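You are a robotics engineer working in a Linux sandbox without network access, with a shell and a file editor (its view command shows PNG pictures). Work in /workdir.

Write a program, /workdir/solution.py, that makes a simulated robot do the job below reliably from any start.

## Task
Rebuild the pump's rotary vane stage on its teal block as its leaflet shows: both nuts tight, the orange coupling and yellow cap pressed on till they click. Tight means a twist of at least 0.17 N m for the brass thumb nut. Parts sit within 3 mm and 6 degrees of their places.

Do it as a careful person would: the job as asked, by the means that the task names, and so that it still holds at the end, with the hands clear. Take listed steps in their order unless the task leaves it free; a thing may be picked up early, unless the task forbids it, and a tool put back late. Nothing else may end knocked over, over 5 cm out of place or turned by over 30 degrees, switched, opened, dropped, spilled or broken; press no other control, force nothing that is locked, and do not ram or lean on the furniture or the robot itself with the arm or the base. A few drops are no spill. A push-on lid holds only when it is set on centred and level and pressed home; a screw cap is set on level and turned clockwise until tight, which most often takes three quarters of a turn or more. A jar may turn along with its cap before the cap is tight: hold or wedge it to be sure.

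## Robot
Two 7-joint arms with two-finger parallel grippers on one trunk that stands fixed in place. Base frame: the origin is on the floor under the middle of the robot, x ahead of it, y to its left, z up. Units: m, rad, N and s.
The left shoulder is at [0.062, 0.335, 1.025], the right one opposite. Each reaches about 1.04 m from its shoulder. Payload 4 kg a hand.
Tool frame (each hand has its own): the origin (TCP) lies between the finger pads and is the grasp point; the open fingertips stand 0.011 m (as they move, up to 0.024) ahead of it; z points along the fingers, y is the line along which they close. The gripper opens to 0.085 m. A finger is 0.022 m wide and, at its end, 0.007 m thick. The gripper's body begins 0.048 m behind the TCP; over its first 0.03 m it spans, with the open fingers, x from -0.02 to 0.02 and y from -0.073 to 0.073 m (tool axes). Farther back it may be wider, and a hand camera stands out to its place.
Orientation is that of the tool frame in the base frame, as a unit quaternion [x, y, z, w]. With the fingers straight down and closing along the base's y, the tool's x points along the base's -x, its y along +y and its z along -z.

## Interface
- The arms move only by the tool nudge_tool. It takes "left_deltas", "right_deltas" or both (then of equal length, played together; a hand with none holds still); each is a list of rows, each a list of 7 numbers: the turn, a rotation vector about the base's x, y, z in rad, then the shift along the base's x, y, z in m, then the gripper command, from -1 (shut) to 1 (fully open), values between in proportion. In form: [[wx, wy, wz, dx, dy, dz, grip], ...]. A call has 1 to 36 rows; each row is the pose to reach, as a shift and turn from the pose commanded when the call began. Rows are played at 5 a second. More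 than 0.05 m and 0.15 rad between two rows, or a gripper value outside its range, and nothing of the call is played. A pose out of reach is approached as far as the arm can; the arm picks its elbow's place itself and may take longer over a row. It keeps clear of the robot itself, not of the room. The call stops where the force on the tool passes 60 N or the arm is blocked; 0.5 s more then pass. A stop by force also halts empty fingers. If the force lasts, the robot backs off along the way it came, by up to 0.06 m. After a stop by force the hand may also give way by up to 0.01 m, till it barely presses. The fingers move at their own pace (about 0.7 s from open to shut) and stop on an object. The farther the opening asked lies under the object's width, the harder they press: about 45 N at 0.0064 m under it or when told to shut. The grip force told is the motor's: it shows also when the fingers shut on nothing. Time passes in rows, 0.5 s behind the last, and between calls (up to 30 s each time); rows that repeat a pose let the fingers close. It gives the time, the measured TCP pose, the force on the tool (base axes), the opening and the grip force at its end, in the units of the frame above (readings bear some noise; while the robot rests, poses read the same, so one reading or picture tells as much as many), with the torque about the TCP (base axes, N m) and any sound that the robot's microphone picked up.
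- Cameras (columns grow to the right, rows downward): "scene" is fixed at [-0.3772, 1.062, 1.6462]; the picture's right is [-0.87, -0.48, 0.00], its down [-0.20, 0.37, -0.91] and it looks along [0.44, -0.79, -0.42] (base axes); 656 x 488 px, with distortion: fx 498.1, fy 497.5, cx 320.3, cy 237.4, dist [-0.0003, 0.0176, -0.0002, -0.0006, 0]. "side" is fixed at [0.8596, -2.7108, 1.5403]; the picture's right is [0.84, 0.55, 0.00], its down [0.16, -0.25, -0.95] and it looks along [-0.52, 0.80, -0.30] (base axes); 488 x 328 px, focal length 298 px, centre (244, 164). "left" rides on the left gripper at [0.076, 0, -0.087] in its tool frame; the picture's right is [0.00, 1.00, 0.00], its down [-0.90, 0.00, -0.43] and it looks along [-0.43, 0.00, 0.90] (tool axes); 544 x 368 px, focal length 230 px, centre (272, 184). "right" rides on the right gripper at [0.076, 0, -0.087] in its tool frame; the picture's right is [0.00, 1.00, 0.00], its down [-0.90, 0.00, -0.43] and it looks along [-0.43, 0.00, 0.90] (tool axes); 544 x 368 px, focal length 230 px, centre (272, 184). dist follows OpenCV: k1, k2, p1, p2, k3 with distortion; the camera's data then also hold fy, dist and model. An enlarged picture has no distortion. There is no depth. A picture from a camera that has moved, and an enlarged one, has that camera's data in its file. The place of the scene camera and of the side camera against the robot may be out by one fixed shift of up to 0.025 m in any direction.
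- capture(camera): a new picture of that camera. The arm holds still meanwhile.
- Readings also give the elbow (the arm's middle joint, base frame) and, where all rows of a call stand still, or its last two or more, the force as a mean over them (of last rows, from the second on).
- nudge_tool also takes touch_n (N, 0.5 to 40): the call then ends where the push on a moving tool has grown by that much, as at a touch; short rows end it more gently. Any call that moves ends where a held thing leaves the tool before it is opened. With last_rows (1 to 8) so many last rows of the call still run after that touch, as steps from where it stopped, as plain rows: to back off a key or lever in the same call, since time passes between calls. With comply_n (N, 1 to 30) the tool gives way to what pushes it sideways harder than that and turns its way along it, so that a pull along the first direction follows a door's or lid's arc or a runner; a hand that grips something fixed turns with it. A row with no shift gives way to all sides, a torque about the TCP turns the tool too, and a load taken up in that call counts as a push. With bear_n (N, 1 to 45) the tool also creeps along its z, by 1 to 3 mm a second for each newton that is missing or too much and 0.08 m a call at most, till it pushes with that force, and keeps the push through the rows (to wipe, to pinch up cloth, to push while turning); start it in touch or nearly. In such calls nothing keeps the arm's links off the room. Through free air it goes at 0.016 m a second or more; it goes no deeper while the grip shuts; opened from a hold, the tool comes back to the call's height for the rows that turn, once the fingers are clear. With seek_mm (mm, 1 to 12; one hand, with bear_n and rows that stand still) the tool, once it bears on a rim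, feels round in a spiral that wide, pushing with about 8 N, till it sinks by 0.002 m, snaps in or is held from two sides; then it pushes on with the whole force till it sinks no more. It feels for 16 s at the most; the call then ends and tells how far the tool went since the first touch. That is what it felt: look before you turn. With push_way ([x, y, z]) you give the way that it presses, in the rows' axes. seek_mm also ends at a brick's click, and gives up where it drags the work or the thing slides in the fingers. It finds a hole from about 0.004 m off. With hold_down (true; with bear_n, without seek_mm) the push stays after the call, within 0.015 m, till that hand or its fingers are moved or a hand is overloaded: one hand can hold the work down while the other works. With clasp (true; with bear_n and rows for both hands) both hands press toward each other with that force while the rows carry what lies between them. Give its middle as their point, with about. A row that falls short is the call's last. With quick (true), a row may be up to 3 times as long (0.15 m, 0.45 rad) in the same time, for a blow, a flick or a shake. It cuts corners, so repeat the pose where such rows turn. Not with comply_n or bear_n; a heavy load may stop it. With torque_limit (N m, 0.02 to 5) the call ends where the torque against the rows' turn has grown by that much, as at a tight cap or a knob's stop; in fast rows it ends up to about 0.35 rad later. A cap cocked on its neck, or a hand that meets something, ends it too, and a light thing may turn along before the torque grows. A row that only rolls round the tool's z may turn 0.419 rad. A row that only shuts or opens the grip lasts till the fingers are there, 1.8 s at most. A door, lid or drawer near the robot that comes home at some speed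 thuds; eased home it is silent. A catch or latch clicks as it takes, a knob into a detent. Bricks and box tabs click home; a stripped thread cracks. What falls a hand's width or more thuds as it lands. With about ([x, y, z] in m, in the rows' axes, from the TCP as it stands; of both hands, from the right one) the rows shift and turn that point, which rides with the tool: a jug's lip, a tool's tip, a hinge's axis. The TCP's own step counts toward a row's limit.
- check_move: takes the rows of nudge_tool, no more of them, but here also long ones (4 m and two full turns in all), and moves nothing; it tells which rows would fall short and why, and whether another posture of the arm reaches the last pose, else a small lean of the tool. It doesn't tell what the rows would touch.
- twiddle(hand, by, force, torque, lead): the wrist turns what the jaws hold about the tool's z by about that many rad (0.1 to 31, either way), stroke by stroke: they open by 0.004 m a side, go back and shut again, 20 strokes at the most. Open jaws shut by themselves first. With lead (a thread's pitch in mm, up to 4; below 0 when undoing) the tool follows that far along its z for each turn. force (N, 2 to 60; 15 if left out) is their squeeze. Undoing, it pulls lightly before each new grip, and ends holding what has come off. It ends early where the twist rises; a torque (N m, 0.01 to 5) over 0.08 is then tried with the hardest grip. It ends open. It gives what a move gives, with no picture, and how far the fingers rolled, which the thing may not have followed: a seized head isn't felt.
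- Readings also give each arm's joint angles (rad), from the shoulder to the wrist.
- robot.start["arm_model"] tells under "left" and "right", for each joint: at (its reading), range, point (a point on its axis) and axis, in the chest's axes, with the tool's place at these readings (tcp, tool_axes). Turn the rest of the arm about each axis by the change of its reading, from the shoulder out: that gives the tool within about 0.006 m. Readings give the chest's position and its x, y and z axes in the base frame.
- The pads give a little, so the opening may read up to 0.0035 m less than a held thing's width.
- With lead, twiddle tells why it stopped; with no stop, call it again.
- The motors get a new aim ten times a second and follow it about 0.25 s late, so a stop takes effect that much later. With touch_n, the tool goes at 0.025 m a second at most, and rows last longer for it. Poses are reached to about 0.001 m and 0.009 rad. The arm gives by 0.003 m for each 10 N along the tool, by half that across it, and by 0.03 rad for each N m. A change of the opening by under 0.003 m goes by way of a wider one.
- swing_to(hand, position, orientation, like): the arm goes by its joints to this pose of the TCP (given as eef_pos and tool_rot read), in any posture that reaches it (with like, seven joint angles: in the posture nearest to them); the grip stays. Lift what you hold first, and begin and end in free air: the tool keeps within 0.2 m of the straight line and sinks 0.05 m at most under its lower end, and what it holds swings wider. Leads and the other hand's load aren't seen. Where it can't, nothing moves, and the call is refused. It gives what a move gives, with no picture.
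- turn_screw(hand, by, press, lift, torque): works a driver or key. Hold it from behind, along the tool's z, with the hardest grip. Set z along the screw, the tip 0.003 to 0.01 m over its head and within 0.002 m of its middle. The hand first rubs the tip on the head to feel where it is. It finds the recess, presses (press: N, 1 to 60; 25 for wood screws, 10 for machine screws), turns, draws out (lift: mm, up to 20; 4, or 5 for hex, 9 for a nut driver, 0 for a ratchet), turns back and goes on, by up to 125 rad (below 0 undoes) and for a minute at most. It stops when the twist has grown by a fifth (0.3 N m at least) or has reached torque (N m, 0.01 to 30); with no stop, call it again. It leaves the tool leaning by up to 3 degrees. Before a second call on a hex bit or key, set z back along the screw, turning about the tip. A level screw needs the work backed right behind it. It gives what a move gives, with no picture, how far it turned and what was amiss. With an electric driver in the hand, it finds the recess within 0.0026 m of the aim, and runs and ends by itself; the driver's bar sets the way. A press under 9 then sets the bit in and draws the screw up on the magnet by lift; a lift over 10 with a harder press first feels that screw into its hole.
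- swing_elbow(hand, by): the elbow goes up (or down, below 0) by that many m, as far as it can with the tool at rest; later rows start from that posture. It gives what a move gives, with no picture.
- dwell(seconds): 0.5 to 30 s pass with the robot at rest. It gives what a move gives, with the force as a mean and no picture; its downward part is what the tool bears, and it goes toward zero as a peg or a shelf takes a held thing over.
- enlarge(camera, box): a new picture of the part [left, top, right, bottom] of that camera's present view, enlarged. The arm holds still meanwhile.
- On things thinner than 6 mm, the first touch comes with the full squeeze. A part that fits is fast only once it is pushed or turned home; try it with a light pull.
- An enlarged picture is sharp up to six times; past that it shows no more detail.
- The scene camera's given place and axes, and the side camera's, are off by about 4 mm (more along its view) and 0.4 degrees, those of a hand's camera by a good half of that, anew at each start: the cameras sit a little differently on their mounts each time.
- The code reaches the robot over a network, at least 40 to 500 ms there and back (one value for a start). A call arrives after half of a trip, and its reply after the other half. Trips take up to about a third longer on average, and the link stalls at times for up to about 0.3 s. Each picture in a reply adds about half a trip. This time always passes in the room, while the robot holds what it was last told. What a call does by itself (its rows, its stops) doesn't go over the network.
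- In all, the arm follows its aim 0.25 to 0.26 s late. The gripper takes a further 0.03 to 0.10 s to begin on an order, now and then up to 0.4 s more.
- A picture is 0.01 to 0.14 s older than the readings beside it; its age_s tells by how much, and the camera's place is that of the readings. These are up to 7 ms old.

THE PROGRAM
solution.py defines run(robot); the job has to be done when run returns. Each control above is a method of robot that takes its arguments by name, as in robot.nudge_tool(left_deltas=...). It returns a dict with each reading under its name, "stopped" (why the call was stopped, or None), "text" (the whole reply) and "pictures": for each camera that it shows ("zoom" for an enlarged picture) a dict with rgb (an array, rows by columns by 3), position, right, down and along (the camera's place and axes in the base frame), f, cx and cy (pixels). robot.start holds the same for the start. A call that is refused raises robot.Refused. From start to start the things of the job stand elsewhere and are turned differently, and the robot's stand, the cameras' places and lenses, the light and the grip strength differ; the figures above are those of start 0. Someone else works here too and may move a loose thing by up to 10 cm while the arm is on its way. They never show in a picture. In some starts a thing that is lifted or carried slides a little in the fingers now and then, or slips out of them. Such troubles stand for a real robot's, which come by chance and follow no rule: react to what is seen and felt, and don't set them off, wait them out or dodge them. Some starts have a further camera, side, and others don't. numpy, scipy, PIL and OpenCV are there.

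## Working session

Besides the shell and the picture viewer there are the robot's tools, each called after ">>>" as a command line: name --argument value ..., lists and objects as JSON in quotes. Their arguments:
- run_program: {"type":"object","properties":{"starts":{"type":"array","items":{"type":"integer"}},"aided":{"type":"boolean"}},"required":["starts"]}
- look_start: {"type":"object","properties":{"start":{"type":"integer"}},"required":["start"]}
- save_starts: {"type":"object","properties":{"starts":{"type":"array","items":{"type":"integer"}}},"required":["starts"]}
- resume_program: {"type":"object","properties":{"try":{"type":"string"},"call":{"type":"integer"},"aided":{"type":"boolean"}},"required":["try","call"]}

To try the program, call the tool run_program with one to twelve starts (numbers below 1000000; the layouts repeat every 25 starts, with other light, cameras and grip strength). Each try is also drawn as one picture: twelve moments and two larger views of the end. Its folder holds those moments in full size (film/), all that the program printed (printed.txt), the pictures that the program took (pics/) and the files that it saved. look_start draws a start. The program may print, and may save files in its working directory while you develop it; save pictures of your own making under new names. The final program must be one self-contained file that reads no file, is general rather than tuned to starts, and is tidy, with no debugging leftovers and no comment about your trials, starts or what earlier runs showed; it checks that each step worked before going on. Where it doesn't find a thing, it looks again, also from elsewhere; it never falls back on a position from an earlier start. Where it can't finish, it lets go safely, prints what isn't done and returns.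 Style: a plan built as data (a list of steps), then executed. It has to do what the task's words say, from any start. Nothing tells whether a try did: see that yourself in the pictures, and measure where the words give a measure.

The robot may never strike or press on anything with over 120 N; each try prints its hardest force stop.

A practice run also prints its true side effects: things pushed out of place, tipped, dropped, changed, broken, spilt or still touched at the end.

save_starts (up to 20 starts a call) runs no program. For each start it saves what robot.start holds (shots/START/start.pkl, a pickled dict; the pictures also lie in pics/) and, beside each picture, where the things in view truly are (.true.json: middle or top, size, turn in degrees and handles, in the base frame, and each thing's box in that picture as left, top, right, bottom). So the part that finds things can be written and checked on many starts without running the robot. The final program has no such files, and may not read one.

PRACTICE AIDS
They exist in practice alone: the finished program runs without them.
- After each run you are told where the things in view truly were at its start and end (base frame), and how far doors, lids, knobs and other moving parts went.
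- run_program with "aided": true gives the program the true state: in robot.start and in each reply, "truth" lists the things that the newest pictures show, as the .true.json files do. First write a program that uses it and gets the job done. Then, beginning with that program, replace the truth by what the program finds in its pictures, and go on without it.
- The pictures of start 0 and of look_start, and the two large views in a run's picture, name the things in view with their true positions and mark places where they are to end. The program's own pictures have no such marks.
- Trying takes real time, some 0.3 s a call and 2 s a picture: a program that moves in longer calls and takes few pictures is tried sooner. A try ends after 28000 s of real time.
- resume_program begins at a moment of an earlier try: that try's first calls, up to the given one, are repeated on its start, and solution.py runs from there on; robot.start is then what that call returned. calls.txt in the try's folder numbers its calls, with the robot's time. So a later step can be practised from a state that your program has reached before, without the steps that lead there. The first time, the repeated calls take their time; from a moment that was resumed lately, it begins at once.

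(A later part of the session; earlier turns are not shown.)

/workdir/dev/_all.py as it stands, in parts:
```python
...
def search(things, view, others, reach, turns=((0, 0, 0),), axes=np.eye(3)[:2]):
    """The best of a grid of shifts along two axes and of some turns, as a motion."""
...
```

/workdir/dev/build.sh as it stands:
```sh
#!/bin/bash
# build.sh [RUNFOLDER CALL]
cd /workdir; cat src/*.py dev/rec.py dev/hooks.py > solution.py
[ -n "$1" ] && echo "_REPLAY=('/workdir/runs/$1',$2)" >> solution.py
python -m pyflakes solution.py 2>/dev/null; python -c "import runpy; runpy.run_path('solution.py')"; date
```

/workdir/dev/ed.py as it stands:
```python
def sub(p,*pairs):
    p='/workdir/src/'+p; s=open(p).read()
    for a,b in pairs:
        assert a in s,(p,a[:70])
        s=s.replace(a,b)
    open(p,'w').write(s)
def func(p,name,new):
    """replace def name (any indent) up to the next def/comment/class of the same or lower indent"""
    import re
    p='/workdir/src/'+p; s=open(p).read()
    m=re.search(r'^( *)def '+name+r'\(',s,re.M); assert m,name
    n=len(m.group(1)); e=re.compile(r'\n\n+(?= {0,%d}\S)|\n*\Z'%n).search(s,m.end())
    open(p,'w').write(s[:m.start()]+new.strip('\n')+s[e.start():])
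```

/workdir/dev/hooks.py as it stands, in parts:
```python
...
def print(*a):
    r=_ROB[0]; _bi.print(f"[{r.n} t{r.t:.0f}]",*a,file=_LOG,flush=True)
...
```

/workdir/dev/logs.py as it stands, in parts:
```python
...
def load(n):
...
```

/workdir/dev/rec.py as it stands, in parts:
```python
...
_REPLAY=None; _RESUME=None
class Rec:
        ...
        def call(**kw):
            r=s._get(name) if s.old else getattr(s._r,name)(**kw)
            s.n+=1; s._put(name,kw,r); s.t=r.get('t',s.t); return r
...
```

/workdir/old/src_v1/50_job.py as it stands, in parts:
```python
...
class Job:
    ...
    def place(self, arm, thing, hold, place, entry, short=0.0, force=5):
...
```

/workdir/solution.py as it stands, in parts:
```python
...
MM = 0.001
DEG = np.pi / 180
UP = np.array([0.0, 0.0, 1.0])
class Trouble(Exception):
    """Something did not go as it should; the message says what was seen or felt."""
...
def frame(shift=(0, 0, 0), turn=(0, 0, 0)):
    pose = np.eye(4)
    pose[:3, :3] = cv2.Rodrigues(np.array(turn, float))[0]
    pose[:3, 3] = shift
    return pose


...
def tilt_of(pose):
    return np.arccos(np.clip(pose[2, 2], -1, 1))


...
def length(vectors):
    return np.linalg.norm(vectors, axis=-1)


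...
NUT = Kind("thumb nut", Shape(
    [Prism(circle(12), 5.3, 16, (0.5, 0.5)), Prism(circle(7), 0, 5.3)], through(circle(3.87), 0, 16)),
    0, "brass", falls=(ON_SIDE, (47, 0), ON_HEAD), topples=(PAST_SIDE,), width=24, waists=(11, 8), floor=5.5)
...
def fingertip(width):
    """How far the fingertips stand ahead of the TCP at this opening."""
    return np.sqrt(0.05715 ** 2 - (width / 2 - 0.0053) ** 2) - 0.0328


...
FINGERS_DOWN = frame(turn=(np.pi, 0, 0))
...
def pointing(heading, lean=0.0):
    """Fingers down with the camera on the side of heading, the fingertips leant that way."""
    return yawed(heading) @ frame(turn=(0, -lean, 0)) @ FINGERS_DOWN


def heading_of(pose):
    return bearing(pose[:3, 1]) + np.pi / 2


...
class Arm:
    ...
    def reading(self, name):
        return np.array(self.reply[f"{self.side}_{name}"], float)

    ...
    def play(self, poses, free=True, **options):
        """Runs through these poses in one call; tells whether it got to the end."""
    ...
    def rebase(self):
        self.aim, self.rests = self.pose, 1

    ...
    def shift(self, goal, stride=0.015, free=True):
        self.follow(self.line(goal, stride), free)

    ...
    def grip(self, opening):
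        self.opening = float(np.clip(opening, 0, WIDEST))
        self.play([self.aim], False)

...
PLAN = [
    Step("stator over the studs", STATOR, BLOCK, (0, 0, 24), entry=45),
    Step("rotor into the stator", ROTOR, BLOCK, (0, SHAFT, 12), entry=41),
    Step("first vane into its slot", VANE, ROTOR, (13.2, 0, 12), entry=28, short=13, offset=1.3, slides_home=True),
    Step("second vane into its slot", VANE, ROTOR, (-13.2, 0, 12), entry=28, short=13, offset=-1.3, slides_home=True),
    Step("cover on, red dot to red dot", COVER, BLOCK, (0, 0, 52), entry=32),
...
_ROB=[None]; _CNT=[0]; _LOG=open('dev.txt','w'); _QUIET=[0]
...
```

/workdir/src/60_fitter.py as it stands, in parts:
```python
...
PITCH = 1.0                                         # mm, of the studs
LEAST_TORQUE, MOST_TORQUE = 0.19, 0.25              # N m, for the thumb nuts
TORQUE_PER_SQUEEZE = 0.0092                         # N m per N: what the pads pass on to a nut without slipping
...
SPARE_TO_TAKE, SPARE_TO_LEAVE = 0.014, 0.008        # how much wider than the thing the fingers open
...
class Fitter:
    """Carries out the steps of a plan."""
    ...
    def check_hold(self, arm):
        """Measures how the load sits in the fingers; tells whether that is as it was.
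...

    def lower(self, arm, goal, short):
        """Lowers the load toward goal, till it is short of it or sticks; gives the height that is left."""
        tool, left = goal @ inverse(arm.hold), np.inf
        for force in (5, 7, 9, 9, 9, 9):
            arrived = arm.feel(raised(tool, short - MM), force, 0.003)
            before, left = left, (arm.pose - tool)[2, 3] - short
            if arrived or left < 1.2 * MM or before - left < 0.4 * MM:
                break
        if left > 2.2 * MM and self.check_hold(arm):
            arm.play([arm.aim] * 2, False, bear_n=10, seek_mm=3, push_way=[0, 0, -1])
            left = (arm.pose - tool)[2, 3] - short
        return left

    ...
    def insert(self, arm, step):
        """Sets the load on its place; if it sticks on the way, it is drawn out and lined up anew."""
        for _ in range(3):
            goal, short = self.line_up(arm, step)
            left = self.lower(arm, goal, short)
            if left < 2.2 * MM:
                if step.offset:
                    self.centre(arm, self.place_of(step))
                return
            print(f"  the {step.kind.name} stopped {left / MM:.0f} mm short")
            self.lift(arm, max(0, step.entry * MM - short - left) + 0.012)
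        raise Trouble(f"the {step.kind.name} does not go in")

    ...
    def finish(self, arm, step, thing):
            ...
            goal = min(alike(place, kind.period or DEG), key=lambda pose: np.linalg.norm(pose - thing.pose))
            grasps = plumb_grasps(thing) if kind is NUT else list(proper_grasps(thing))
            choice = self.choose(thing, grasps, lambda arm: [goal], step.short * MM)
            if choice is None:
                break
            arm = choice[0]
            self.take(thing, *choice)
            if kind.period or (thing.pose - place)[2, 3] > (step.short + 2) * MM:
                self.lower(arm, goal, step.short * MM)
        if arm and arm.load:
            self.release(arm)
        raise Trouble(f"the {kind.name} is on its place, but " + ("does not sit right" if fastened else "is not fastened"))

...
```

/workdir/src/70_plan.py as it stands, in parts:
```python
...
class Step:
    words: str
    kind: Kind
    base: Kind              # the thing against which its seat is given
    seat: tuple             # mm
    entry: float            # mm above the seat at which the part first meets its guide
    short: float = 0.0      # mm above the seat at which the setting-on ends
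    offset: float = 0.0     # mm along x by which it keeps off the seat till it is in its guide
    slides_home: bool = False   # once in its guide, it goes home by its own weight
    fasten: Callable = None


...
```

View /workdir/dev/m.png

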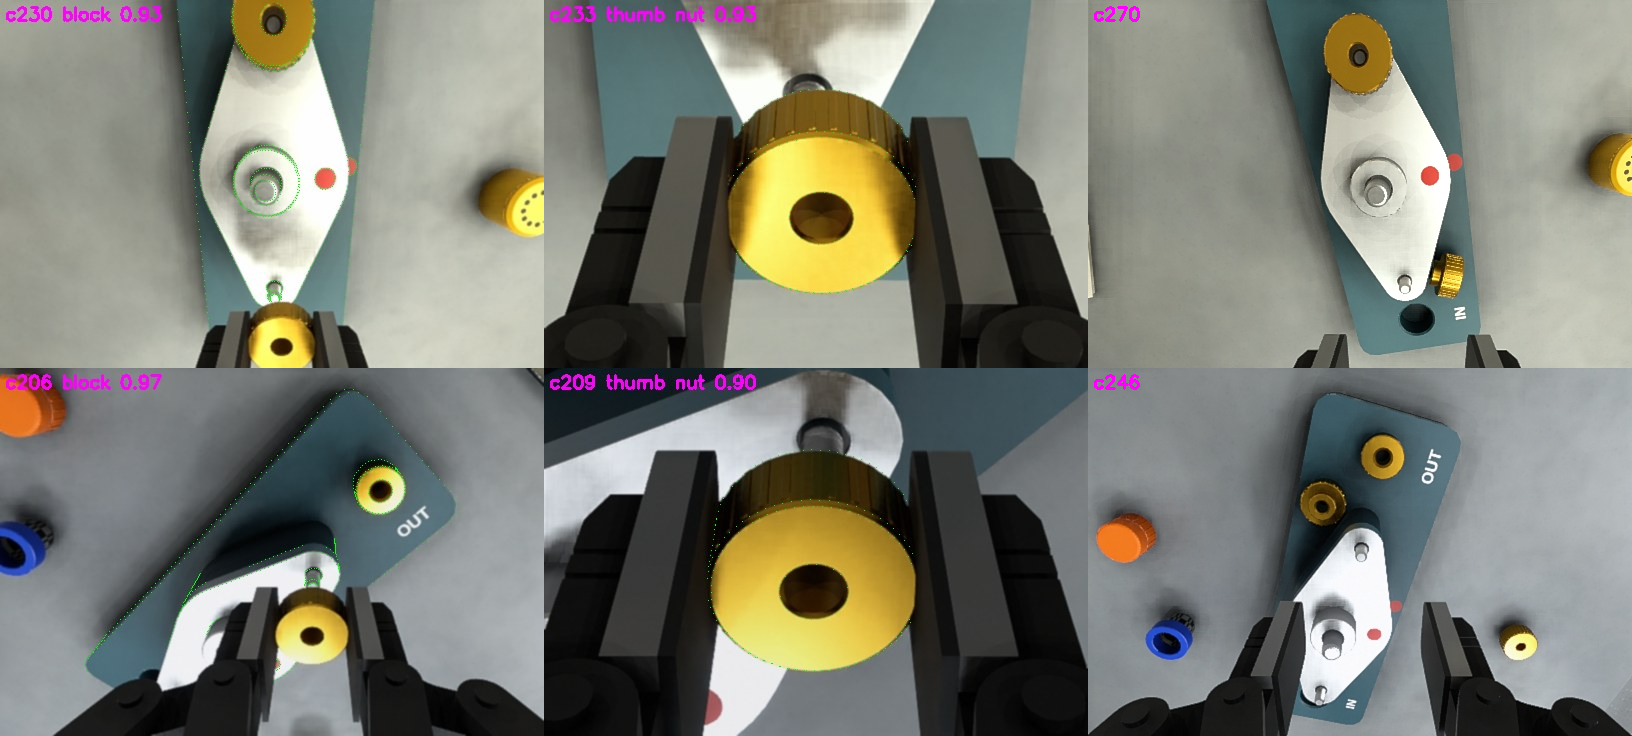

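```bash
cd /workdir/dev && cat > t36.py <<'E'
import glob,re,numpy as np
rows=[]
for f in sorted(glob.glob('../runs/0[34]*/dev.txt')+glob.glob('../runs/02[4-9]*/dev.txt')):
    if '040_start91' in f: continue
    L=open(f).read().split('\n'); taken=None
    for i,l in enumerate(L):
        if 'TAKEN thumb' in l: taken=l
        if 'CALL twiddle' in l and taken:
            fe=[x for x in L[i-3:i] if 'feel' in x or 'CALL' in x]
            z=re.search(r'(True|False) \[([^\]]*)\]',fe[-1]) if fe else None
            if z:
                rows.append((float(z[2].split()[2]),f.split('/')[2],l.split()[0],len(fe),z[1],np.array(z[2].split(),float),re.search(r'\d \[([^\]]*)\]',taken)[1],re.search(r"rolled: ([\d.]+)', 'strokes: (\d+)",l).groups(),'DROP' if 'nothing' in l else ''))
            taken=None
print(len(rows),sum(r[4]=='True' for r in rows))
for r in sorted(rows,key=lambda r:r[0]):
    if r[4]=='False' or r[1][:3] in('044',): print(*r[1:])
print(np.percentile([r[0] for r in rows if r[4]=='True'],(0,10,50,90,100)))
E
python3 t36.py | sed 's/  */ /g' | head -90
```

```text
149 117
044_start2150 [427 1 True [-1.21 -0.44 -1.04] 0.06 -0.01 -0.32 ('15.359', '6') 
044_start1020 [382 1 False [-0.25 0.41 -0.64] -0.8 -0.21 0.03 ('15.882', '6') 
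044_start2100 [265 1 True [-0.24 -0.64 -0.42] 0.29 -0.17 -0.49 ('15.359', '6') 
044_start2100 [220 1 True [ 0.01 -0.37 -0.21] 0.29 -0.28 -0.49 ('15.533', '6') 
044_start2150 [382 1 True [-0.45 -0.8 -0.09] 0.17 0.02 -0.89 ('15.708', '6') 
044_start1020 [212 1 False [-0.22 0.02 -0.03] -1.23 0.13 1.77 ('3.665', '2') DROP
044_start2009 [241 1 True [ 0.68 -0.26 0.15] 0.44 0.95 -0.34 ('16.581', '6') 
030_start4 [278 1 False [-0.44 -0.37 0.42] 0.79 -0.73 0.67 ('15.708', '6') 
040_start98 [235 1 False [-0.09 -0.25 0.46] 0.41 -0.29 -1.09 ('15.882', '6') 
037_start1008 [243 1 False [-0.53 -0.43 0.47] 0.37 0.72 -0.56 ('16.057', '6') 
040_start92 [220 1 False [-0.49 -0.64 0.52] -1.27 -0.57 -1.52 ('16.406', '6') 
025_start68 [169 1 False [ 0.17 -0.09 0.62] 0.08 0.11 0.96 ('16.057', '6') 
040_start93 [177 1 False [ 0.62 -0.09 0.68] -0.37 0.3 -0.61 ('15.882', '6') 
043_start2008 [213 1 False [ 0.04 -0.66 0.79] 0.22 -0.48 -0.29 ('16.406', '6') 
044_start1035 [187 1 True [-0.18 -0.28 0.8 ] -0.15 0.01 -0.53 ('16.406', '6') 
044_start1020 [352 1 False [ 0.04 -0.21 0.84] 0.21 -0.82 1.03 ('15.708', '6') 
044_start2003 [185 1 False [0.21 0.08 0.87] 0.18 -0.13 -0.8 ('15.708', '6') 
024_start23 [262 1 False [-0.36 0.03 0.9 ] 0.17 -0.79 0.48 ('16.057', '6') 
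024_start41 [328 1 False [-0.87 -0.08 0.92] 0.19 -0.2 -0.09 ('16.406', '6') 
037_start77 [224 1 False [-0.17 -0.12 0.92] 0.17 0.19 -0.09 ('16.057', '6') 
044_start1035 [217 1 True [0.03 0.15 0.93] -0.59 0.23 -0.4 ('15.882', '6') 
024_start39 [189 1 False [-0.08 0.7 0.95] -0.82 -0.02 -0.84 ('15.882', '6') 
037_start1016 [224 1 False [ 0.19 -0.74 0.98] -0.21 0.16 -1.13 ('16.406', '6') 
024_start23 [232 1 False [ 0.53 -0.08 0.99] 0.39 -0.25 -0.5 ('15.882', '6') 
040_start89 [210 1 False [0.08 0.33 1.03] -0.01 0.17 0.48 ('16.581', '6') 
044_start1010 [332 1 True [-0.32 0.25 1.03] -0.37 1.04 -0.29 ('15.882', '6') 
030_start5 [427 1 False [-0.39 -0.1 1.04] 0.09 -0.35 1.09 ('16.232', '6') 
024_start39 [219 1 False [0.42 0.42 1.09] -0.19 0.22 -0.94 ('16.581', '6') 
037_start1033 [285 1 False [0.21 0.13 1.12] -0.63 -0.53 -0.22 ('16.057', '6') 
044_start1010 [206 1 True [0.22 0.06 1.14] 0.18 0.33 0.3 ('16.232', '6') 
044_start2003 [215 1 False [0.06 0.25 1.15] 0.04 0.05 0.29 ('15.882', '6') 
030_start7 [332 1 False [ 0.9 -0.03 1.16] -0.4 0.04 -0.2 ('15.708', '6') 
025_start63 [194 1 False [-0.33 -0.03 1.24] -0.58 0.82 0.1 ('16.057', '6') 
044_start1014 [297 1 True [ 0.36 -0.19 1.27] -0.66 -0.19 -1.05 ('16.406', '6') 
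025_start70 [244 1 False [-0.28 0.37 1.38] 0.42 -0.53 0.09 ('15.882', '6') 
039_start14 [245 1 False [ 0.17 -0.31 1.54] 1. -0.04 0.67 ('16.057', '6') 
044_start2009 [194 1 False [ 0.91 -0.03 1.67] 0.49 0.1 -0.9 ('15.533', '6') 
044_start1014 [267 1 True [0.07 0.25 1.79] 0.39 -0.17 0.65 ('16.93', '6') 
039_start17 [252 1 False [-0.2 0.03 1.99] -0.34 -0.04 -1.4 ('17.453', '6') 
025_start53 [328 1 False [ 0.29 -0.18 2.01] 0.38 -0.38 -1.12 ('15.708', '6') 
030_start8 [356 1 False [ 0.31 -0.57 2.05] -0.29 0.18 0.31 ('16.057', '6') 
044_start1010 [236 1 False [0.67 0. 2.07] 0.62 -0.93 -0.65 ('3.316', '2') DROP
024_start24 [193 1 False [-0.16 -0.1 2.14] -1.5 -0.98 -0.19 ('16.581', '6') 
[-1.04 -0.23 0.72 1.318 2.89 ]
```

```bash
cd /workdir/dev && python3 - <<'E'
from ed import *
func('60_fitter.py','screw_tight','''
    def screw_tight(self, arm, place):
        """Seats the held nut and runs it down its stud till the twist is reached; tells whether it was.

        Before each bout of turning, the open fingers are centred on the stud.
        """
        if tilt_of(arm.pose @ FINGERS_DOWN) > 1.5 * DEG or length(arm.hold[:2, 3]) > 2 * MM:
            return False
        torque = min(MOST_TORQUE, TORQUE_PER_SQUEEZE * float(arm.reading("gripper_force")))
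        height = (arm.load.pose - place)[2, 3]
        arm.play([arm.aim] * 4, False, bear_n=5, push_way=[0, 0, -1])
        arm.load = None
        for _ in range(8):
            arm.grip(NUT.width * MM + SPARE_TO_LEAVE)
            over = place[:3, 3] + (max(height, 0) + NUT.floor * MM + fingertip(NUT.width * MM)) * UP
            arm.shift(frame(over) @ pointing(heading_of(arm.aim)))
            reply = arm.call("twiddle", hand=arm.side, by=25, force=20, torque=max(torque, LEAST_TORQUE), lead=PITCH)
            height -= reply["fingers rolled"] / (2 * np.pi) * PITCH * MM
            if reply["stopped"] and "nothing" not in reply["stopped"] and height > 3 * MM:
                print("  the nut binds before it is down; it is turned back")
                reply = arm.call("twiddle", hand=arm.side, by=-2 * np.pi, force=20, lead=-PITCH) | {"stopped": None}
                height += PITCH * MM
            arm.rebase()
            if reply["stopped"]:
                return "torque asked" in reply["stopped"]
            torque -= 0.012 * (height < 0)
        return False
''')
E
cat rec.py; cd ..; cat > dev/stop.py <<'E'
_perform=Fitter.perform
def _pf(s,st):
    _perform(s,st)
    if _ROB[0].n>_REPLAY[1]: raise Trouble('test ends')
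Fitter.perform=_pf
E
bash dev/build.sh 044_start1010 235; cat dev/stop.py >> solution.py; sed -n 233,238p runs/044_start1010/calls.txt | cut -c1-100; awk -F'[][ ]' '$2>=74 && $2<=128' runs/044_start2150/dev.txt | sed 's/  */ /g'| cut -c1-230
```

```text
import pickle as _pk, time as _tm
_REPLAY=None; _RESUME=None
class Rec:
    """development recorder; with _REPLAY=(folder, call) it first replays that try's replies"""
    def __init__(s, robot):
        s._r=robot; s.start=robot.start; s.Refused=robot.Refused; s.n=0; s.t=0; s._f=open('log.pkl','wb'); s.old=[]
        if _REPLAY:
            f=open(_REPLAY[0]+'/log.pkl','rb')
            for k in range(_REPLAY[1]+1): s.old.append(_pk.load(f))
            s.start=s._get()
        if _RESUME:
            s.old=[_pk.load(open('/workdir/runs/'+_RESUME[0]+'/log.pkl','rb'))]; s.start=s._get()|{k:v for k,v in robot.dwell(seconds=0.5).items() if k!='pictures'}
        s._put('start',{},s.start)
    def _get(s,name='start'):
        e=s.old.pop(0); assert e[1]==name,(e[0],e[1],name); r=e[3]
        for v in r.get('pictures',{}).values(): v['rgb']=cv2.imdecode(v['png'],1)[:,:,::-1].copy()
        return r
    def _put(s,name,kw,r):
        q=dict(r); q['pictures']={k:{**{a:b for a,b in v.items() if a!='rgb'},'png':v['png'] if 'png' in v else cv2.imencode('.png',np.asarray(v['rgb'],np.uint8)[:,:,::-1])[1]} for k,v in r.get('pictures',{}).items()}
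        _pk.dump((s.n,name,kw,q),s._f); s._f.flush()
    def __getattr__(s,name):
        def call(**kw):
            r=s._get(name) if s.old else getattr(s._r,name)(**kw)
            s.n+=1; s._put(name,kw,r); s.t=r.get('t',s.t); return r
        return call
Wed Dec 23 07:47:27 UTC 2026
233 491.7 s enlarge
234 492.6 s nudge_tool
235 494.0 s nudge_tool
236 515.6 s twiddle
237 517.7 s twiddle
238 519.0 s nudge_tool
[74 t123] INSPECT stator [ 0.18 -0.25 -1.25] yaw 0.0 tilt 0.1 q=1.00
[74 t123] Done: stator over the studs
[74 t123] CHOOSE rotor ('left', 'twist -3 lean 32') 0.2s
[76 t128] fit rotor [-0.08 -0.35 0. ] [ 0. 0. -0.07] q=0.91 z=745.8
[78 t130] fit rotor [0.24 0.02 0. ] [0. 0. 0.02] q=0.91 z=745.8
[80 t134] feel 5 True [ 0.47 -0.11 -0.87] [-0.1 -0.1 0.4]
[82 t135] fit rotor [-0.43 0.08 0. ] [ 0. 0. -0.04] q=0.82 z=745.8
[82 t135] TAKEN rotor 0.0101 [0.84 0.17 0.76] yaw -0.1 tilt 0.2
[83 t138] feel 12 True [-1. -0.21 0.12] [ 0.3 -0.1 -3.4]
[85 t142] HOLD True [-0.07 0.08 0.05] [-0.01 -0.04 -0.17] q=0.75 0.0101
[86 t142] fit block [0.28 0.15 0. ] [ 0. 0. -0.08] q=0.89 z=739.8
[88 t145] fit block [-0.13 0.16 0. ] [ 0. 0. -0.01] q=0.90 z=739.8
[91 t148] HOLD True [-0.02 -0.03 0.05] [-0.04 0.01 0.07] q=0.79 0.0101
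[93 t153] feel 5 False [ 0.6 -0.29 30.89] [-0.4 0. -1.2]
[94 t156] feel 7 False [-0.1 -0.39 4.79] [-0.4 -0.2 -2.4]
[95 t157] feel 9 True [ 0.3 -0.19 4.79] [-2.9 0.9 3.3]
[96 t157] HOLD True [ 0.09 -0.18 0.16] [ 1.53 0.03 -2.16] q=0.75 0.0095
[97 t176] CALL nudge_tool 10 ['the left tool went since the first touch: [-0.0023, -0.001, -0.0001]'] [704.84 107.78 827.34] [1.5 2.9 5. ]
[97 t176] the rotor stopped 4 mm short
[98 t178] feel 12 True [-1.1 -1.6 -4.79] [-0.1 -0.2 -2.9]
[99 t178] HOLD False [0.83 0.02 0.58] [ 2.12 0.26 -3.08] q=0.71 0.0101
[100 t178] HOLD True [ 0.05 -0.01 0.09] [-0.03 0.09 0.05] q=0.79 0.0101
[101 t178] fit block [ 0.51 -0.73 0. ] [0. 0. 0.14] q=0.89 z=739.8
[103 t183] fit block [-0.03 0.05 0. ] [ 0. 0. -0.17] q=0.91 z=739.8
[106 t186] HOLD True [-0.02 0.01 0.07] [-0.03 0.04 -0.02] q=0.79 0.0101
[108 t192] feel 5 False [-0.59 0.9 3.32] [ 0. -0.4 -2.9]
[109 t193] feel 7 True [0.11 1. 3.42] [-1.4 0.2 2.2]
[110 t193] HOLD True [-0.37 -0.02 -0.05] [-0.04 -0.06 0.28] q=0.78 0.0101
[111 t211] CALL nudge_tool 10 ['the left tool went since the first touch: [-0.003, 0.0026, 0.0002]'] [702.87 111.92 827.12] [ 3.6 -1.8 4.6]
[111 t211] the rotor stopped 3 mm short
[112 t214] feel 12 True [-2.7 4.1 -4.63] [ 0.7 -0.5 -2.8]
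[113 t214] HOLD True [-0.3 0.31 -0.05] [-0.19 -0.24 -0.05] q=0.81 0.0101
[114 t214] fit block [-0.12 0.31 0. ] [ 0. 0. -0.03] q=0.91 z=739.8
[116 t217] fit block [0.18 0.16 0. ] [0. 0. 0.09] q=0.86 z=739.8
[119 t220] HOLD True [-0.04 0.05 0.05] [-0.14 -0. 0.14] q=0.81 0.0101
[121 t226] feel 5 False [-0.72 -0.21 4.08] [ 0.8 -0.3 -2.7]
[122 t227] feel 7 True [-0.52 -0.41 3.98] [-1.2 -0.4 3.4]
[123 t227] HOLD True [-0.04 -0.22 0.04] [ 0.04 -0.04 0.16] q=0.77 0.0101
[124 t246] CALL nudge_tool 10 ['the left tool went since the first touch: [-0.0016, 0.0001, 0.0]'] [703.79 110. 826.47] [ 2.8 -3.4 5.2]
[124 t246] the rotor stopped 2 mm short
[125 t249] feel 12 True [-2.4 3.1 -6.97] [ 0.3 -0.8 -2.9]
[125 t249] the rotor does not go in
[126 t252] feel 12 True [-3.5 1.7 -7.39] [ 0.2 -0.6 -2.3]
[128 t256] HOLD False [-1.33 0.39 2.71] [-0.2 0.4 -0.66] q=0.88 0.0101
```

>>> resume_program --try "044_start1010" --call 235

```text
start 1010: the program crashed; ended at 494 s after 0 calls; force stops 0; side effects: vp nut1 is still touched; picture: runs/045_start1010/film.png
truly, at the start (base frame, m): pump block middle [0.636, 0.174, 0.775], turned -16.0 degrees; pump stator middle [0.556, 0.339, 0.754], turned -144.0 degrees; slotted rotor middle [0.803, 0.0, 0.782], turned -66.0 degrees; pump vane middle [0.712, -0.04, 0.771], turned -66.0 degrees; stator cover middle [0.543, 0.001, 0.75], turned 139.0 degrees; inlet strainer middle [0.589, -0.13, 0.752], turned 38.0 degrees; exhaust poppet middle [0.667, -0.059, 0.757], turned -66.0 degrees; brass thumb nut middle [0.485, 0.151, 0.748], turned -110.0 degrees; brass thumb nut middle [0.448, 0.065, 0.748], turned -94.0 degrees; drive coupling middle [0.841, 0.133, 0.75], turned 110.0 degrees; exhaust cap middle [0.582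, 0.054, 0.755], turned 52.0 degrees; rotor stand middle [0.735, -0.03, 0.753], turned -66.0 degrees; funnel lid middle [0.803, -0.244, 0.753], turned -45.0 degrees; funnel cup middle [0.838, -0.131, 0.774], turned -45.0 degrees
truly, at the end (base frame, m): pump block middle [0.636, 0.174, 0.775], turned -16.0 degrees; pump stator middle [0.636, 0.174, 0.778], turned -16.0 degrees; pump vane middle [0.65, 0.173, 0.777], turned 164.0 degrees; stator cover middle [0.636, 0.174, 0.802], turned -16.0 degrees; inlet strainer middle [0.589, -0.13, 0.752], turned 38.0 degrees; exhaust poppet middle [0.667, -0.059, 0.757], turned -66.0 degrees; brass thumb nut middle [0.682, 0.16, 0.808], turned -93.0 degrees; brass thumb nut middle [0.59, 0.187, 0.816], turned -34.0 degrees; drive coupling middle [0.841, 0.133, 0.75], turned 110.0 degrees; exhaust cap middle [0.582, 0.054, 0.755], turned 52.0 degrees; rotor stand middle [0.735, -0.03, 0.753], turned -66.0 degrees; rotary vane stage leaflet middle [0.873, 0.323, 0.873], turned -42.0 degrees; funnel cup middle [0.838, -0.131, 0.774], turned -45.0 degrees
     ~~~~~~~~~~~~~~~~~~~~~~~~~~~~^^^^^^^^^^^^^
  File "solution.py", line 2066, in call
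    r=s._get(name) if s.old else getattr(s._r,name)(**kw)
      ~~~~~~^^^^^^
  File "solution.py", line 2058, in _get
    e=s.old.pop(0); assert e[1]==name,(e[0],e[1],name); r=e[3]
                           ^^^^^^^^^^
AssertionError: (206, 'twiddle', 'nudge_tool')

During handling of the above exception, another exception occurred:

Traceback (most recent call last):
  File "solution.py", line 2174, in run
    try: _run(robot)
         ~~~~^^^^^^^
  File "solution.py", line 2039, in run
    fitter.let_go()
    ~~~~~~~~~~~~~^^
  File "solution.py", line 2170, in _lg
    _Fl(s)
    ~~~^^^
  File "solution.py", line 1725, in let_go
    self.set_down(arm)
    ~~~~~~~~~~~~~^^^^^
  File "solution.py", line 2096, in g
    try: r=f(*a,**k)
           ~^^^^^^^^
  File "solution.py", line 1690, in set_down
    bench.go_over(arm, goal @ inverse(arm.hold))
    ~~~~~~~~~~~~~^^^^^^^^^^^^^^^^^^^^^^^^^^^^^^^
  File "solution.py", line 1084, in go_over
    arm.travel(arm.drawn_in(raised(goal, max(0, height - goal[2, 3]))), height, 0.03 if arm.load else 0.04)
    ~~~~~~~~~~^^^^^^^^^^^^^^^^^^^^^^^^^^^^^^^^^^^^^^^^^^^^^^^^^^^^^^^^^^^^^^^^^^^^^^^^^^^^^^^^^^^^^^^^^^^^^
  File "solution.py", line 958, in travel
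    self.follow(rows[first:first + 22], first + 22 >= len(rows))
    ~~~~~~~~~~~^^^^^^^^^^^^^^^^^^^^^^^^^^^^^^^^^^^^^^^^^^^^^^^^^
  File "solution.py", line 918, in follow
    if not self.play(poses, free):
           ~~~~~~~~~^^^^^^^^^^^^^
  File "solution.py", line 2134, in _dplay
    return _play(arm,poses,free,**k)
  File "solution.py", line 889, in play
    reply = self.call("nudge_tool", **{f"{self.side}_deltas": rows}, **options)
  File "solution.py", line 2096, in g
    try: r=f(*a,**k)
           ~^^^^^^^^
  File "solution.py", line 873, in call
    self.reply = getattr(self.robot, control)(**arguments)
                 ~~~~~~~~~~~~~~~~~~~~~~~~~~~~^^^^^^^^^^^^^
  File "solution.py", line 2066, in call
    r=s._get(name) if s.old else getattr(s._r,name)(**kw)
      ~~~~~~^^^^^^
  File "solution.py", line 2058, in _get
    e=s.old.pop(0); assert e[1]==name,(e[0],e[1],name); r=e[3]
                           ^^^^^^^^^^
AssertionError: (209, 'twiddle', 'nudge_tool')
```

```bash
cd /workdir && python3 - <<'E'
import re,textwrap
s=open('old/src_v9/60_fitter.py').read()
m=re.search(r'    def screw_tight.*?\n\n    def ',s,re.S)
old=textwrap.dedent(m[0][:-8]).replace('def screw_tight','def _old_screw')
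open('dev/stop2.py','w').write(old+'''
for _s in PLAN:
    if _s.kind is NUT: _s.fasten=lambda s,a,p: (_old_screw if _ROB[0].old else Fitter.screw_tight)(s,a,p)
''')
E
bash dev/build.sh 044_start1010 235; cat dev/stop.py dev/stop2.py >> solution.py; grep "mm short" runs/0[234]*/dev.txt | awk '{$2="";print}' | cut -c6-90
```

```text
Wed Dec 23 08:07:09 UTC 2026
024_start24/dev.txt:[255  the coupling stopped 2 mm short
030_start2/dev.txt:[449  the vane stopped 8 mm short
039_start17/dev.txt:[93  the stator stopped 32 mm short
043_start2191/dev.txt:[266  the cover stopped 21 mm short
044_start2150/dev.txt:[97  the rotor stopped 4 mm short
044_start2150/dev.txt:[111  the rotor stopped 3 mm short
044_start2150/dev.txt:[124  the rotor stopped 2 mm short
```

>>> resume_program --try "044_start1010" --call 235

```text
start 1010: the program ran to its end; ended at 718 s after 15 calls; force stops 0; side effects: none; picture: runs/046_start1010/film.png
truly, at the start (base frame, m): pump block middle [0.636, 0.174, 0.775], turned -16.0 degrees; pump stator middle [0.556, 0.339, 0.754], turned -144.0 degrees; slotted rotor middle [0.803, 0.0, 0.782], turned -66.0 degrees; pump vane middle [0.712, -0.04, 0.771], turned -66.0 degrees; stator cover middle [0.543, 0.001, 0.75], turned 139.0 degrees; inlet strainer middle [0.589, -0.13, 0.752], turned 38.0 degrees; exhaust poppet middle [0.667, -0.059, 0.757], turned -66.0 degrees; brass thumb nut middle [0.485, 0.151, 0.748], turned -110.0 degrees; brass thumb nut middle [0.448, 0.065, 0.748], turned -94.0 degrees; drive coupling middle [0.841, 0.133, 0.75], turned 110.0 degrees; exhaust cap middle [0.582, 0.054, 0.755], turned 52.0 degrees; rotor stand middle [0.735, -0.03, 0.753], turned -66.0 degrees; funnel lid middle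 [0.803, -0.244, 0.753], turned -45.0 degrees; funnel cup middle [0.838, -0.131, 0.774], turned -45.0 degrees
truly, at the end (base frame, m): pump block middle [0.636, 0.174, 0.775], turned -16.0 degrees; pump stator middle [0.636, 0.173, 0.778], turned -16.0 degrees; slotted rotor middle [0.637, 0.176, 0.788], turned -17.0 degrees; stator cover middle [0.636, 0.174, 0.802], turned -16.0 degrees; inlet strainer middle [0.589, -0.13, 0.752], turned 38.0 degrees; brass thumb nut middle [0.682, 0.16, 0.808], turned -93.0 degrees; brass thumb nut middle [0.59, 0.187, 0.808], turned -59.0 degrees; exhaust cap middle [0.582, 0.054, 0.755], turned 52.0 degrees; door lever middle [0.609, 0.837, 1.021], turned to -0.0 degrees (shut 0.0, open 40.0)
truly, parts that move: door lever turns from 0 (shut) to 40 (open) degrees: -0 at the start, -0 to -0 on the way, -0 at the end
```

```bash
cd /workdir && awk -F'[][ ]' '$2>=235' runs/046_start1010/dev.txt | sed 's/  */ /g'| cut -c1-230;  bash dev/build.sh 044_start1020 211; cat dev/stop.py dev/stop2.py >> solution.py
```

```text
[235 t494] feel 5 False [0.67 0. 2.07] [ 0.5 1.1 -0.6]
[236 t525] CALL nudge_tool 5 [] [589.47 186.77 836.24] [-4.2 1.9 3.1]
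[239 t589] CALL twiddle ['fingers rolled: 15.882', 'strokes: 6'] [589.37 186.17 831.74] [-0.6 -0.5 0.4]
[242 t661] CALL twiddle ['fingers rolled: 15.708', 'strokes: 6'] [589.47 186.67 833.44] [-0.6 -0.1 -0.1]
[245 t710] CALL twiddle ['fingers rolled: 6.51', 'strokes: 5', 'stopped: the twist at the wrist rose to the torque asked for'] [589.37 186.67 831.34] [-0.1 -0.1 0.1]
[248 t713] fit block [-0.1 -0.26 0. ] [0. 0. 0.02] q=0.92 z=740.2
[249 t713] INSPECT thumb nut [-0.1 0.2 -0.42] yaw 0.0 tilt 0.1 q=0.91
[249 t713] Gave up: Trouble('test ends')
[249 t713] Not done: second nut on and tight; coupling pressed on the shaft; strainer into IN; poppet into OUT; cap pressed on over the poppet
[250 t718] END cpu 42.243379861
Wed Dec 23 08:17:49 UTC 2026
```

>>> resume_program --try "044_start1020" --call 211

```text
start 1020: the program ran to its end; ended at 606 s after 15 calls; force stops 0; side effects: none; picture: runs/047_start1020/film.png
truly, at the start (base frame, m): pump block middle [0.578, 0.095, 0.775], turned -43.0 degrees; pump stator middle [0.524, 0.31, 0.754], turned -27.0 degrees; slotted rotor middle [0.766, 0.018, 0.782], turned -36.0 degrees; pump vane middle [0.708, -0.063, 0.771], turned -36.0 degrees; pump vane middle [0.736, -0.024, 0.771], turned -36.0 degrees; stator cover middle [0.329, 0.109, 0.75], turned -12.0 degrees; inlet strainer middle [0.6, 0.219, 0.752], turned -63.0 degrees; exhaust poppet middle [0.679, -0.102, 0.757], turned -36.0 degrees; brass thumb nut middle [0.476, 0.007, 0.748], turned 4.0 degrees; brass thumb nut middle [0.551, 0.009, 0.748], turned 152.0 degrees; drive coupling middle [0.67, 0.199, 0.75], turned 101.0 degrees; exhaust cap middle [0.42, 0.06, 0.755], turned -122.0 degrees; rotary vane stage leaflet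 middle [0.798, 0.316, 0.873], turned -48.0 degrees; funnel cup middle [0.767, -0.131, 0.774], turned -45.0 degrees; funnel lid middle [0.732, -0.244, 0.753], turned -45.0 degrees; rotor stand middle [0.723, -0.042, 0.753], turned -36.0 degrees
truly, at the end (base frame, m): pump block middle [0.578, 0.095, 0.775], turned -43.0 degrees; pump stator middle [0.578, 0.095, 0.778], turned -43.0 degrees; slotted rotor middle [0.58, 0.096, 0.788], turned -42.0 degrees; pump vane middle [0.568, 0.108, 0.777], turned -43.0 degrees; pump vane middle [0.589, 0.088, 0.777], turned 137.0 degrees; stator cover middle [0.578, 0.095, 0.802], turned -43.0 degrees; inlet strainer middle [0.6, 0.219, 0.752], turned -63.0 degrees; brass thumb nut middle [0.476, 0.007, 0.748], turned 4.0 degrees; brass thumb nut middle [0.613, 0.062, 0.808], turned 144.0 degrees; drive coupling middle [0.67, 0.199, 0.75], turned 101.0 degrees; exhaust cap middle [0.42, 0.06, 0.755], turned -122.0 degrees
```

```bash
cd /workdir && awk -F'[][ ]' '$2>=211' runs/047_start1020/dev.txt | sed 's/  */ /g'| cut -c1-230
```

```text
[211 t377] feel 5 False [-0.22 0.02 -0.03] [ 0.1 -0.9 -1.3]
[212 t408] CALL nudge_tool 5 [] [615.16 62.72 833.46] [-2.1 0.9 6.7]
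[215 t473] CALL twiddle ['fingers rolled: 16.232', 'strokes: 6'] [612.76 62.52 828.96] [ 0.5 0.6 -0.1]
[218 t546] CALL twiddle ['fingers rolled: 15.708', 'strokes: 6'] [612.76 62.62 830.26] [ 0.2 -0.3 -0.1]
[221 t596] CALL twiddle ['fingers rolled: 6.493', 'strokes: 5', 'stopped: the twist at the wrist rose to the torque asked for'] [612.86 62.52 828.46] [ 0.8 -0.3 -0.2]
[224 t599] fit block [ 0.08 -0.38 0. ] [ 0. 0. -0.05] q=0.91 z=740.6
[225 t599] INSPECT thumb nut [-0.26 -0.25 -0.06] yaw 0.0 tilt 0.0 q=0.92
[225 t599] Gave up: Trouble('test ends')
[225 t599] Not done: first nut on and tight; second nut on and tight; coupling pressed on the shaft; strainer into IN; poppet into OUT; cap pressed on over the poppet
[226 t606] END cpu 45.677779216
```

```bash
cd /workdir/dev && python3 - <<'E'
from ed import *
sub('60_fitter.py',
('''    def lower(self, arm, goal, short):
        """Lowers the load toward goal, till it is short of it or sticks; gives the height that is left."""''',
'''    def lower(self, arm, goal, short, leeway):
        """Lowers the load toward goal, till it is short of it or sticks; gives the height that is left."""'''),
('if left > 2.2 * MM and self.check_hold(arm):','if left > leeway and self.check_hold(arm):'),
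('''            left = self.lower(arm, goal, short)
            if left < 2.2 * MM:''','''            left = self.lower(arm, goal, short, step.leeway * MM)
            if left < step.leeway * MM:'''),
('self.lower(arm, goal, step.short * MM)','self.lower(arm, goal, step.short * MM, step.leeway * MM)'))
sub('70_plan.py',('''    offset: float = 0.0 ''','''    leeway: float = 2.2     # mm by which it may stick above that and still be let go
    offset: float = 0.0 '''))
E
cd .. && cat src/*.py > solution.py && rm -rf old/src_v10 && cp -r src old/src_v10 && python3 - <<'E'
import ast,re,runpy
from collections import Counter
s=open('solution.py').read(); T=ast.parse(s); runpy.run_path('solution.py')
words=Counter(re.findall(r'[A-Za-z_]\w*',s))
names=set()
for n in ast.walk(T):
    if isinstance(n,(ast.FunctionDef,ast.ClassDef)): names.add(n.name)
    if isinstance(n,ast.alias): names.add(n.asname or n.name)
    if isinstance(n,ast.Name) and isinstance(n.ctx,ast.Store): names.add(n.id)
    if isinstance(n,ast.Attribute) and isinstance(n.ctx,ast.Store): names.add(n.attr)
loads={n.id for n in ast.walk(T) if isinstance(n,ast.Name) and isinstance(n.ctx,ast.Load)}|{n.attr for n in ast.walk(T) if isinstance(n,ast.Attribute) and isinstance(n.ctx,ast.Load)}
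print('unused',names-loads)
for f in ast.walk(T):
    if isinstance(f,ast.FunctionDef):
        L={n.id for n in ast.walk(f) if isinstance(n,ast.Name) and isinstance(n.ctx,ast.Load)}
        S={n.id for n in ast.walk(f) if isinstance(n,ast.Name) and isinstance(n.ctx,ast.Store)}|{a.arg for a in f.args.args}
        if S-L-{'_','self'}: print(f.name,S-L-{'_','self'})
import builtins
args={a.arg for a in ast.walk(T) if isinstance(a,ast.arg)}|{h.name for h in ast.walk(T) if isinstance(h,ast.ExceptHandler)}
print('undefined',{n.id for n in ast.walk(T) if isinstance(n,ast.Name)}-names-args-set(dir(builtins)))
print([ (i+1,len(l)) for i,l in enumerate(s.split('\n')) if len(l)>125], len(s.split('\n')))
E
grep -n "self.lower(\|open(\|truth\|pickle\|debug\|trial\|TODO" solution.py; grep -n "print(" solution.py
```

```text
unused {'_', 'run'}
undefined set()
[(678, 127), (1193, 129), (1197, 134), (1308, 129)] 2044
1894:            left = self.lower(arm, goal, short, step.leeway * MM)
1972:                self.lower(arm, goal, step.short * MM, step.leeway * MM)
1524:                print(f"Not seen so far: {kind.name}")
1727:                print(f"  {trouble}")
1754:                print("  the nut binds before it is down; it is turned back")
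1899:            print(f"  the {step.kind.name} stopped {left / MM:.0f} mm short")
1990:                print(f"  the {step.kind.name} does not show on its place")
1992:                print(f"  {trouble}")
2036:            print(f"Done: {remaining.pop(0).words}")
2038:        print(f"Gave up: {trouble!r}")
2039:        print("Not done: " + "; ".join(step.words for step in remaining))
```

```bash
cd /workdir && cat src/70_plan.py && grep -n leeway src/*.py && awk 'length>120{print FILENAME": "FNR": "length}' src/*.py
```

```text
# ---------------------------------------------------------------------------- the plan

@dataclass
class Step:
    words: str
    kind: Kind
    base: Kind              # the thing against which its seat is given
    seat: tuple             # mm
    entry: float            # mm above the seat at which the part first meets its guide
    short: float = 0.0      # mm above the seat at which the setting-on ends
    leeway: float = 2.2     # mm by which it may stick above that and still be let go
    offset: float = 0.0     # mm along x by which it keeps off the seat till it is in its guide
    slides_home: bool = False   # once in its guide, it goes home by its own weight
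    fasten: Callable = None


PLAN = [
    Step("stator over the studs", STATOR, BLOCK, (0, 0, 24), entry=45),
    Step("rotor into the stator", ROTOR, BLOCK, (0, SHAFT, 12), entry=41),
    Step("first vane into its slot", VANE, ROTOR, (13.2, 0, 12), entry=28, short=13, offset=1.3, slides_home=True),
    Step("second vane into its slot", VANE, ROTOR, (-13.2, 0, 12), entry=28, short=13, offset=-1.3, slides_home=True),
    Step("cover on, red dot to red dot", COVER, BLOCK, (0, 0, 52), entry=32),
    Step("first nut on and tight", NUT, BLOCK, (STUD, 0, 60), entry=9, short=6, fasten=Fitter.screw_tight),
    Step("second nut on and tight", NUT, BLOCK, (-STUD, 0, 60), entry=9, short=6, fasten=Fitter.screw_tight),
    Step("coupling pressed on the shaft", COUPLING, BLOCK, (0, SHAFT, 73), entry=11, short=5,
         fasten=Fitter.press_till_click),
    Step("strainer into IN", STRAINER, BLOCK, (-PORT, 0, 8), entry=16, slides_home=True),
    Step("poppet into OUT", POPPET, BLOCK, (PORT, 0, 26), entry=11, short=1, slides_home=True),
    Step("cap pressed on over the poppet", CAP, BLOCK, (PORT, 0, 24), entry=24, short=1,
         fasten=Fitter.press_till_click),
]


def run(robot):
    fitter, remaining = Fitter(robot, PLAN), list(PLAN)
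    try:
        fitter.prepare()
        while remaining:
            fitter.perform(remaining[0])
            print(f"Done: {remaining.pop(0).words}")
    except Exception as trouble:
        print(f"Gave up: {trouble!r}")
        print("Not done: " + "; ".join(step.words for step in remaining))
        fitter.let_go()
    for arm in fitter.bench.arms:
        with suppress(Trouble):
            fitter.bench.park(arm)
src/60_fitter.py:268:    def lower(self, arm, goal, short, leeway):
src/60_fitter.py:276:        if left > leeway and self.check_hold(arm):
src/60_fitter.py:514:            left = self.lower(arm, goal, short, step.leeway * MM)
src/60_fitter.py:515:            if left < step.leeway * MM:
src/60_fitter.py:592:                self.lower(arm, goal, step.short * MM, step.leeway * MM)
src/70_plan.py:12:    leeway: float = 2.2     # mm by which it may stick above that and still be let go
src/25_parts.py: 151: 121
src/30_vision.py: 269: 127
src/30_vision.py: 313: 121
src/50_bench.py: 4: 122
src/50_bench.py: 178: 129
src/50_bench.py: 182: 134
src/50_bench.py: 290: 122
src/50_bench.py: 293: 129
src/50_bench.py: 360: 125
src/60_fitter.py: 167: 123
src/60_fitter.py: 391: 121
src/60_fitter.py: 495: 125
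src/60_fitter.py: 552: 121
src/60_fitter.py: 595: 123
```

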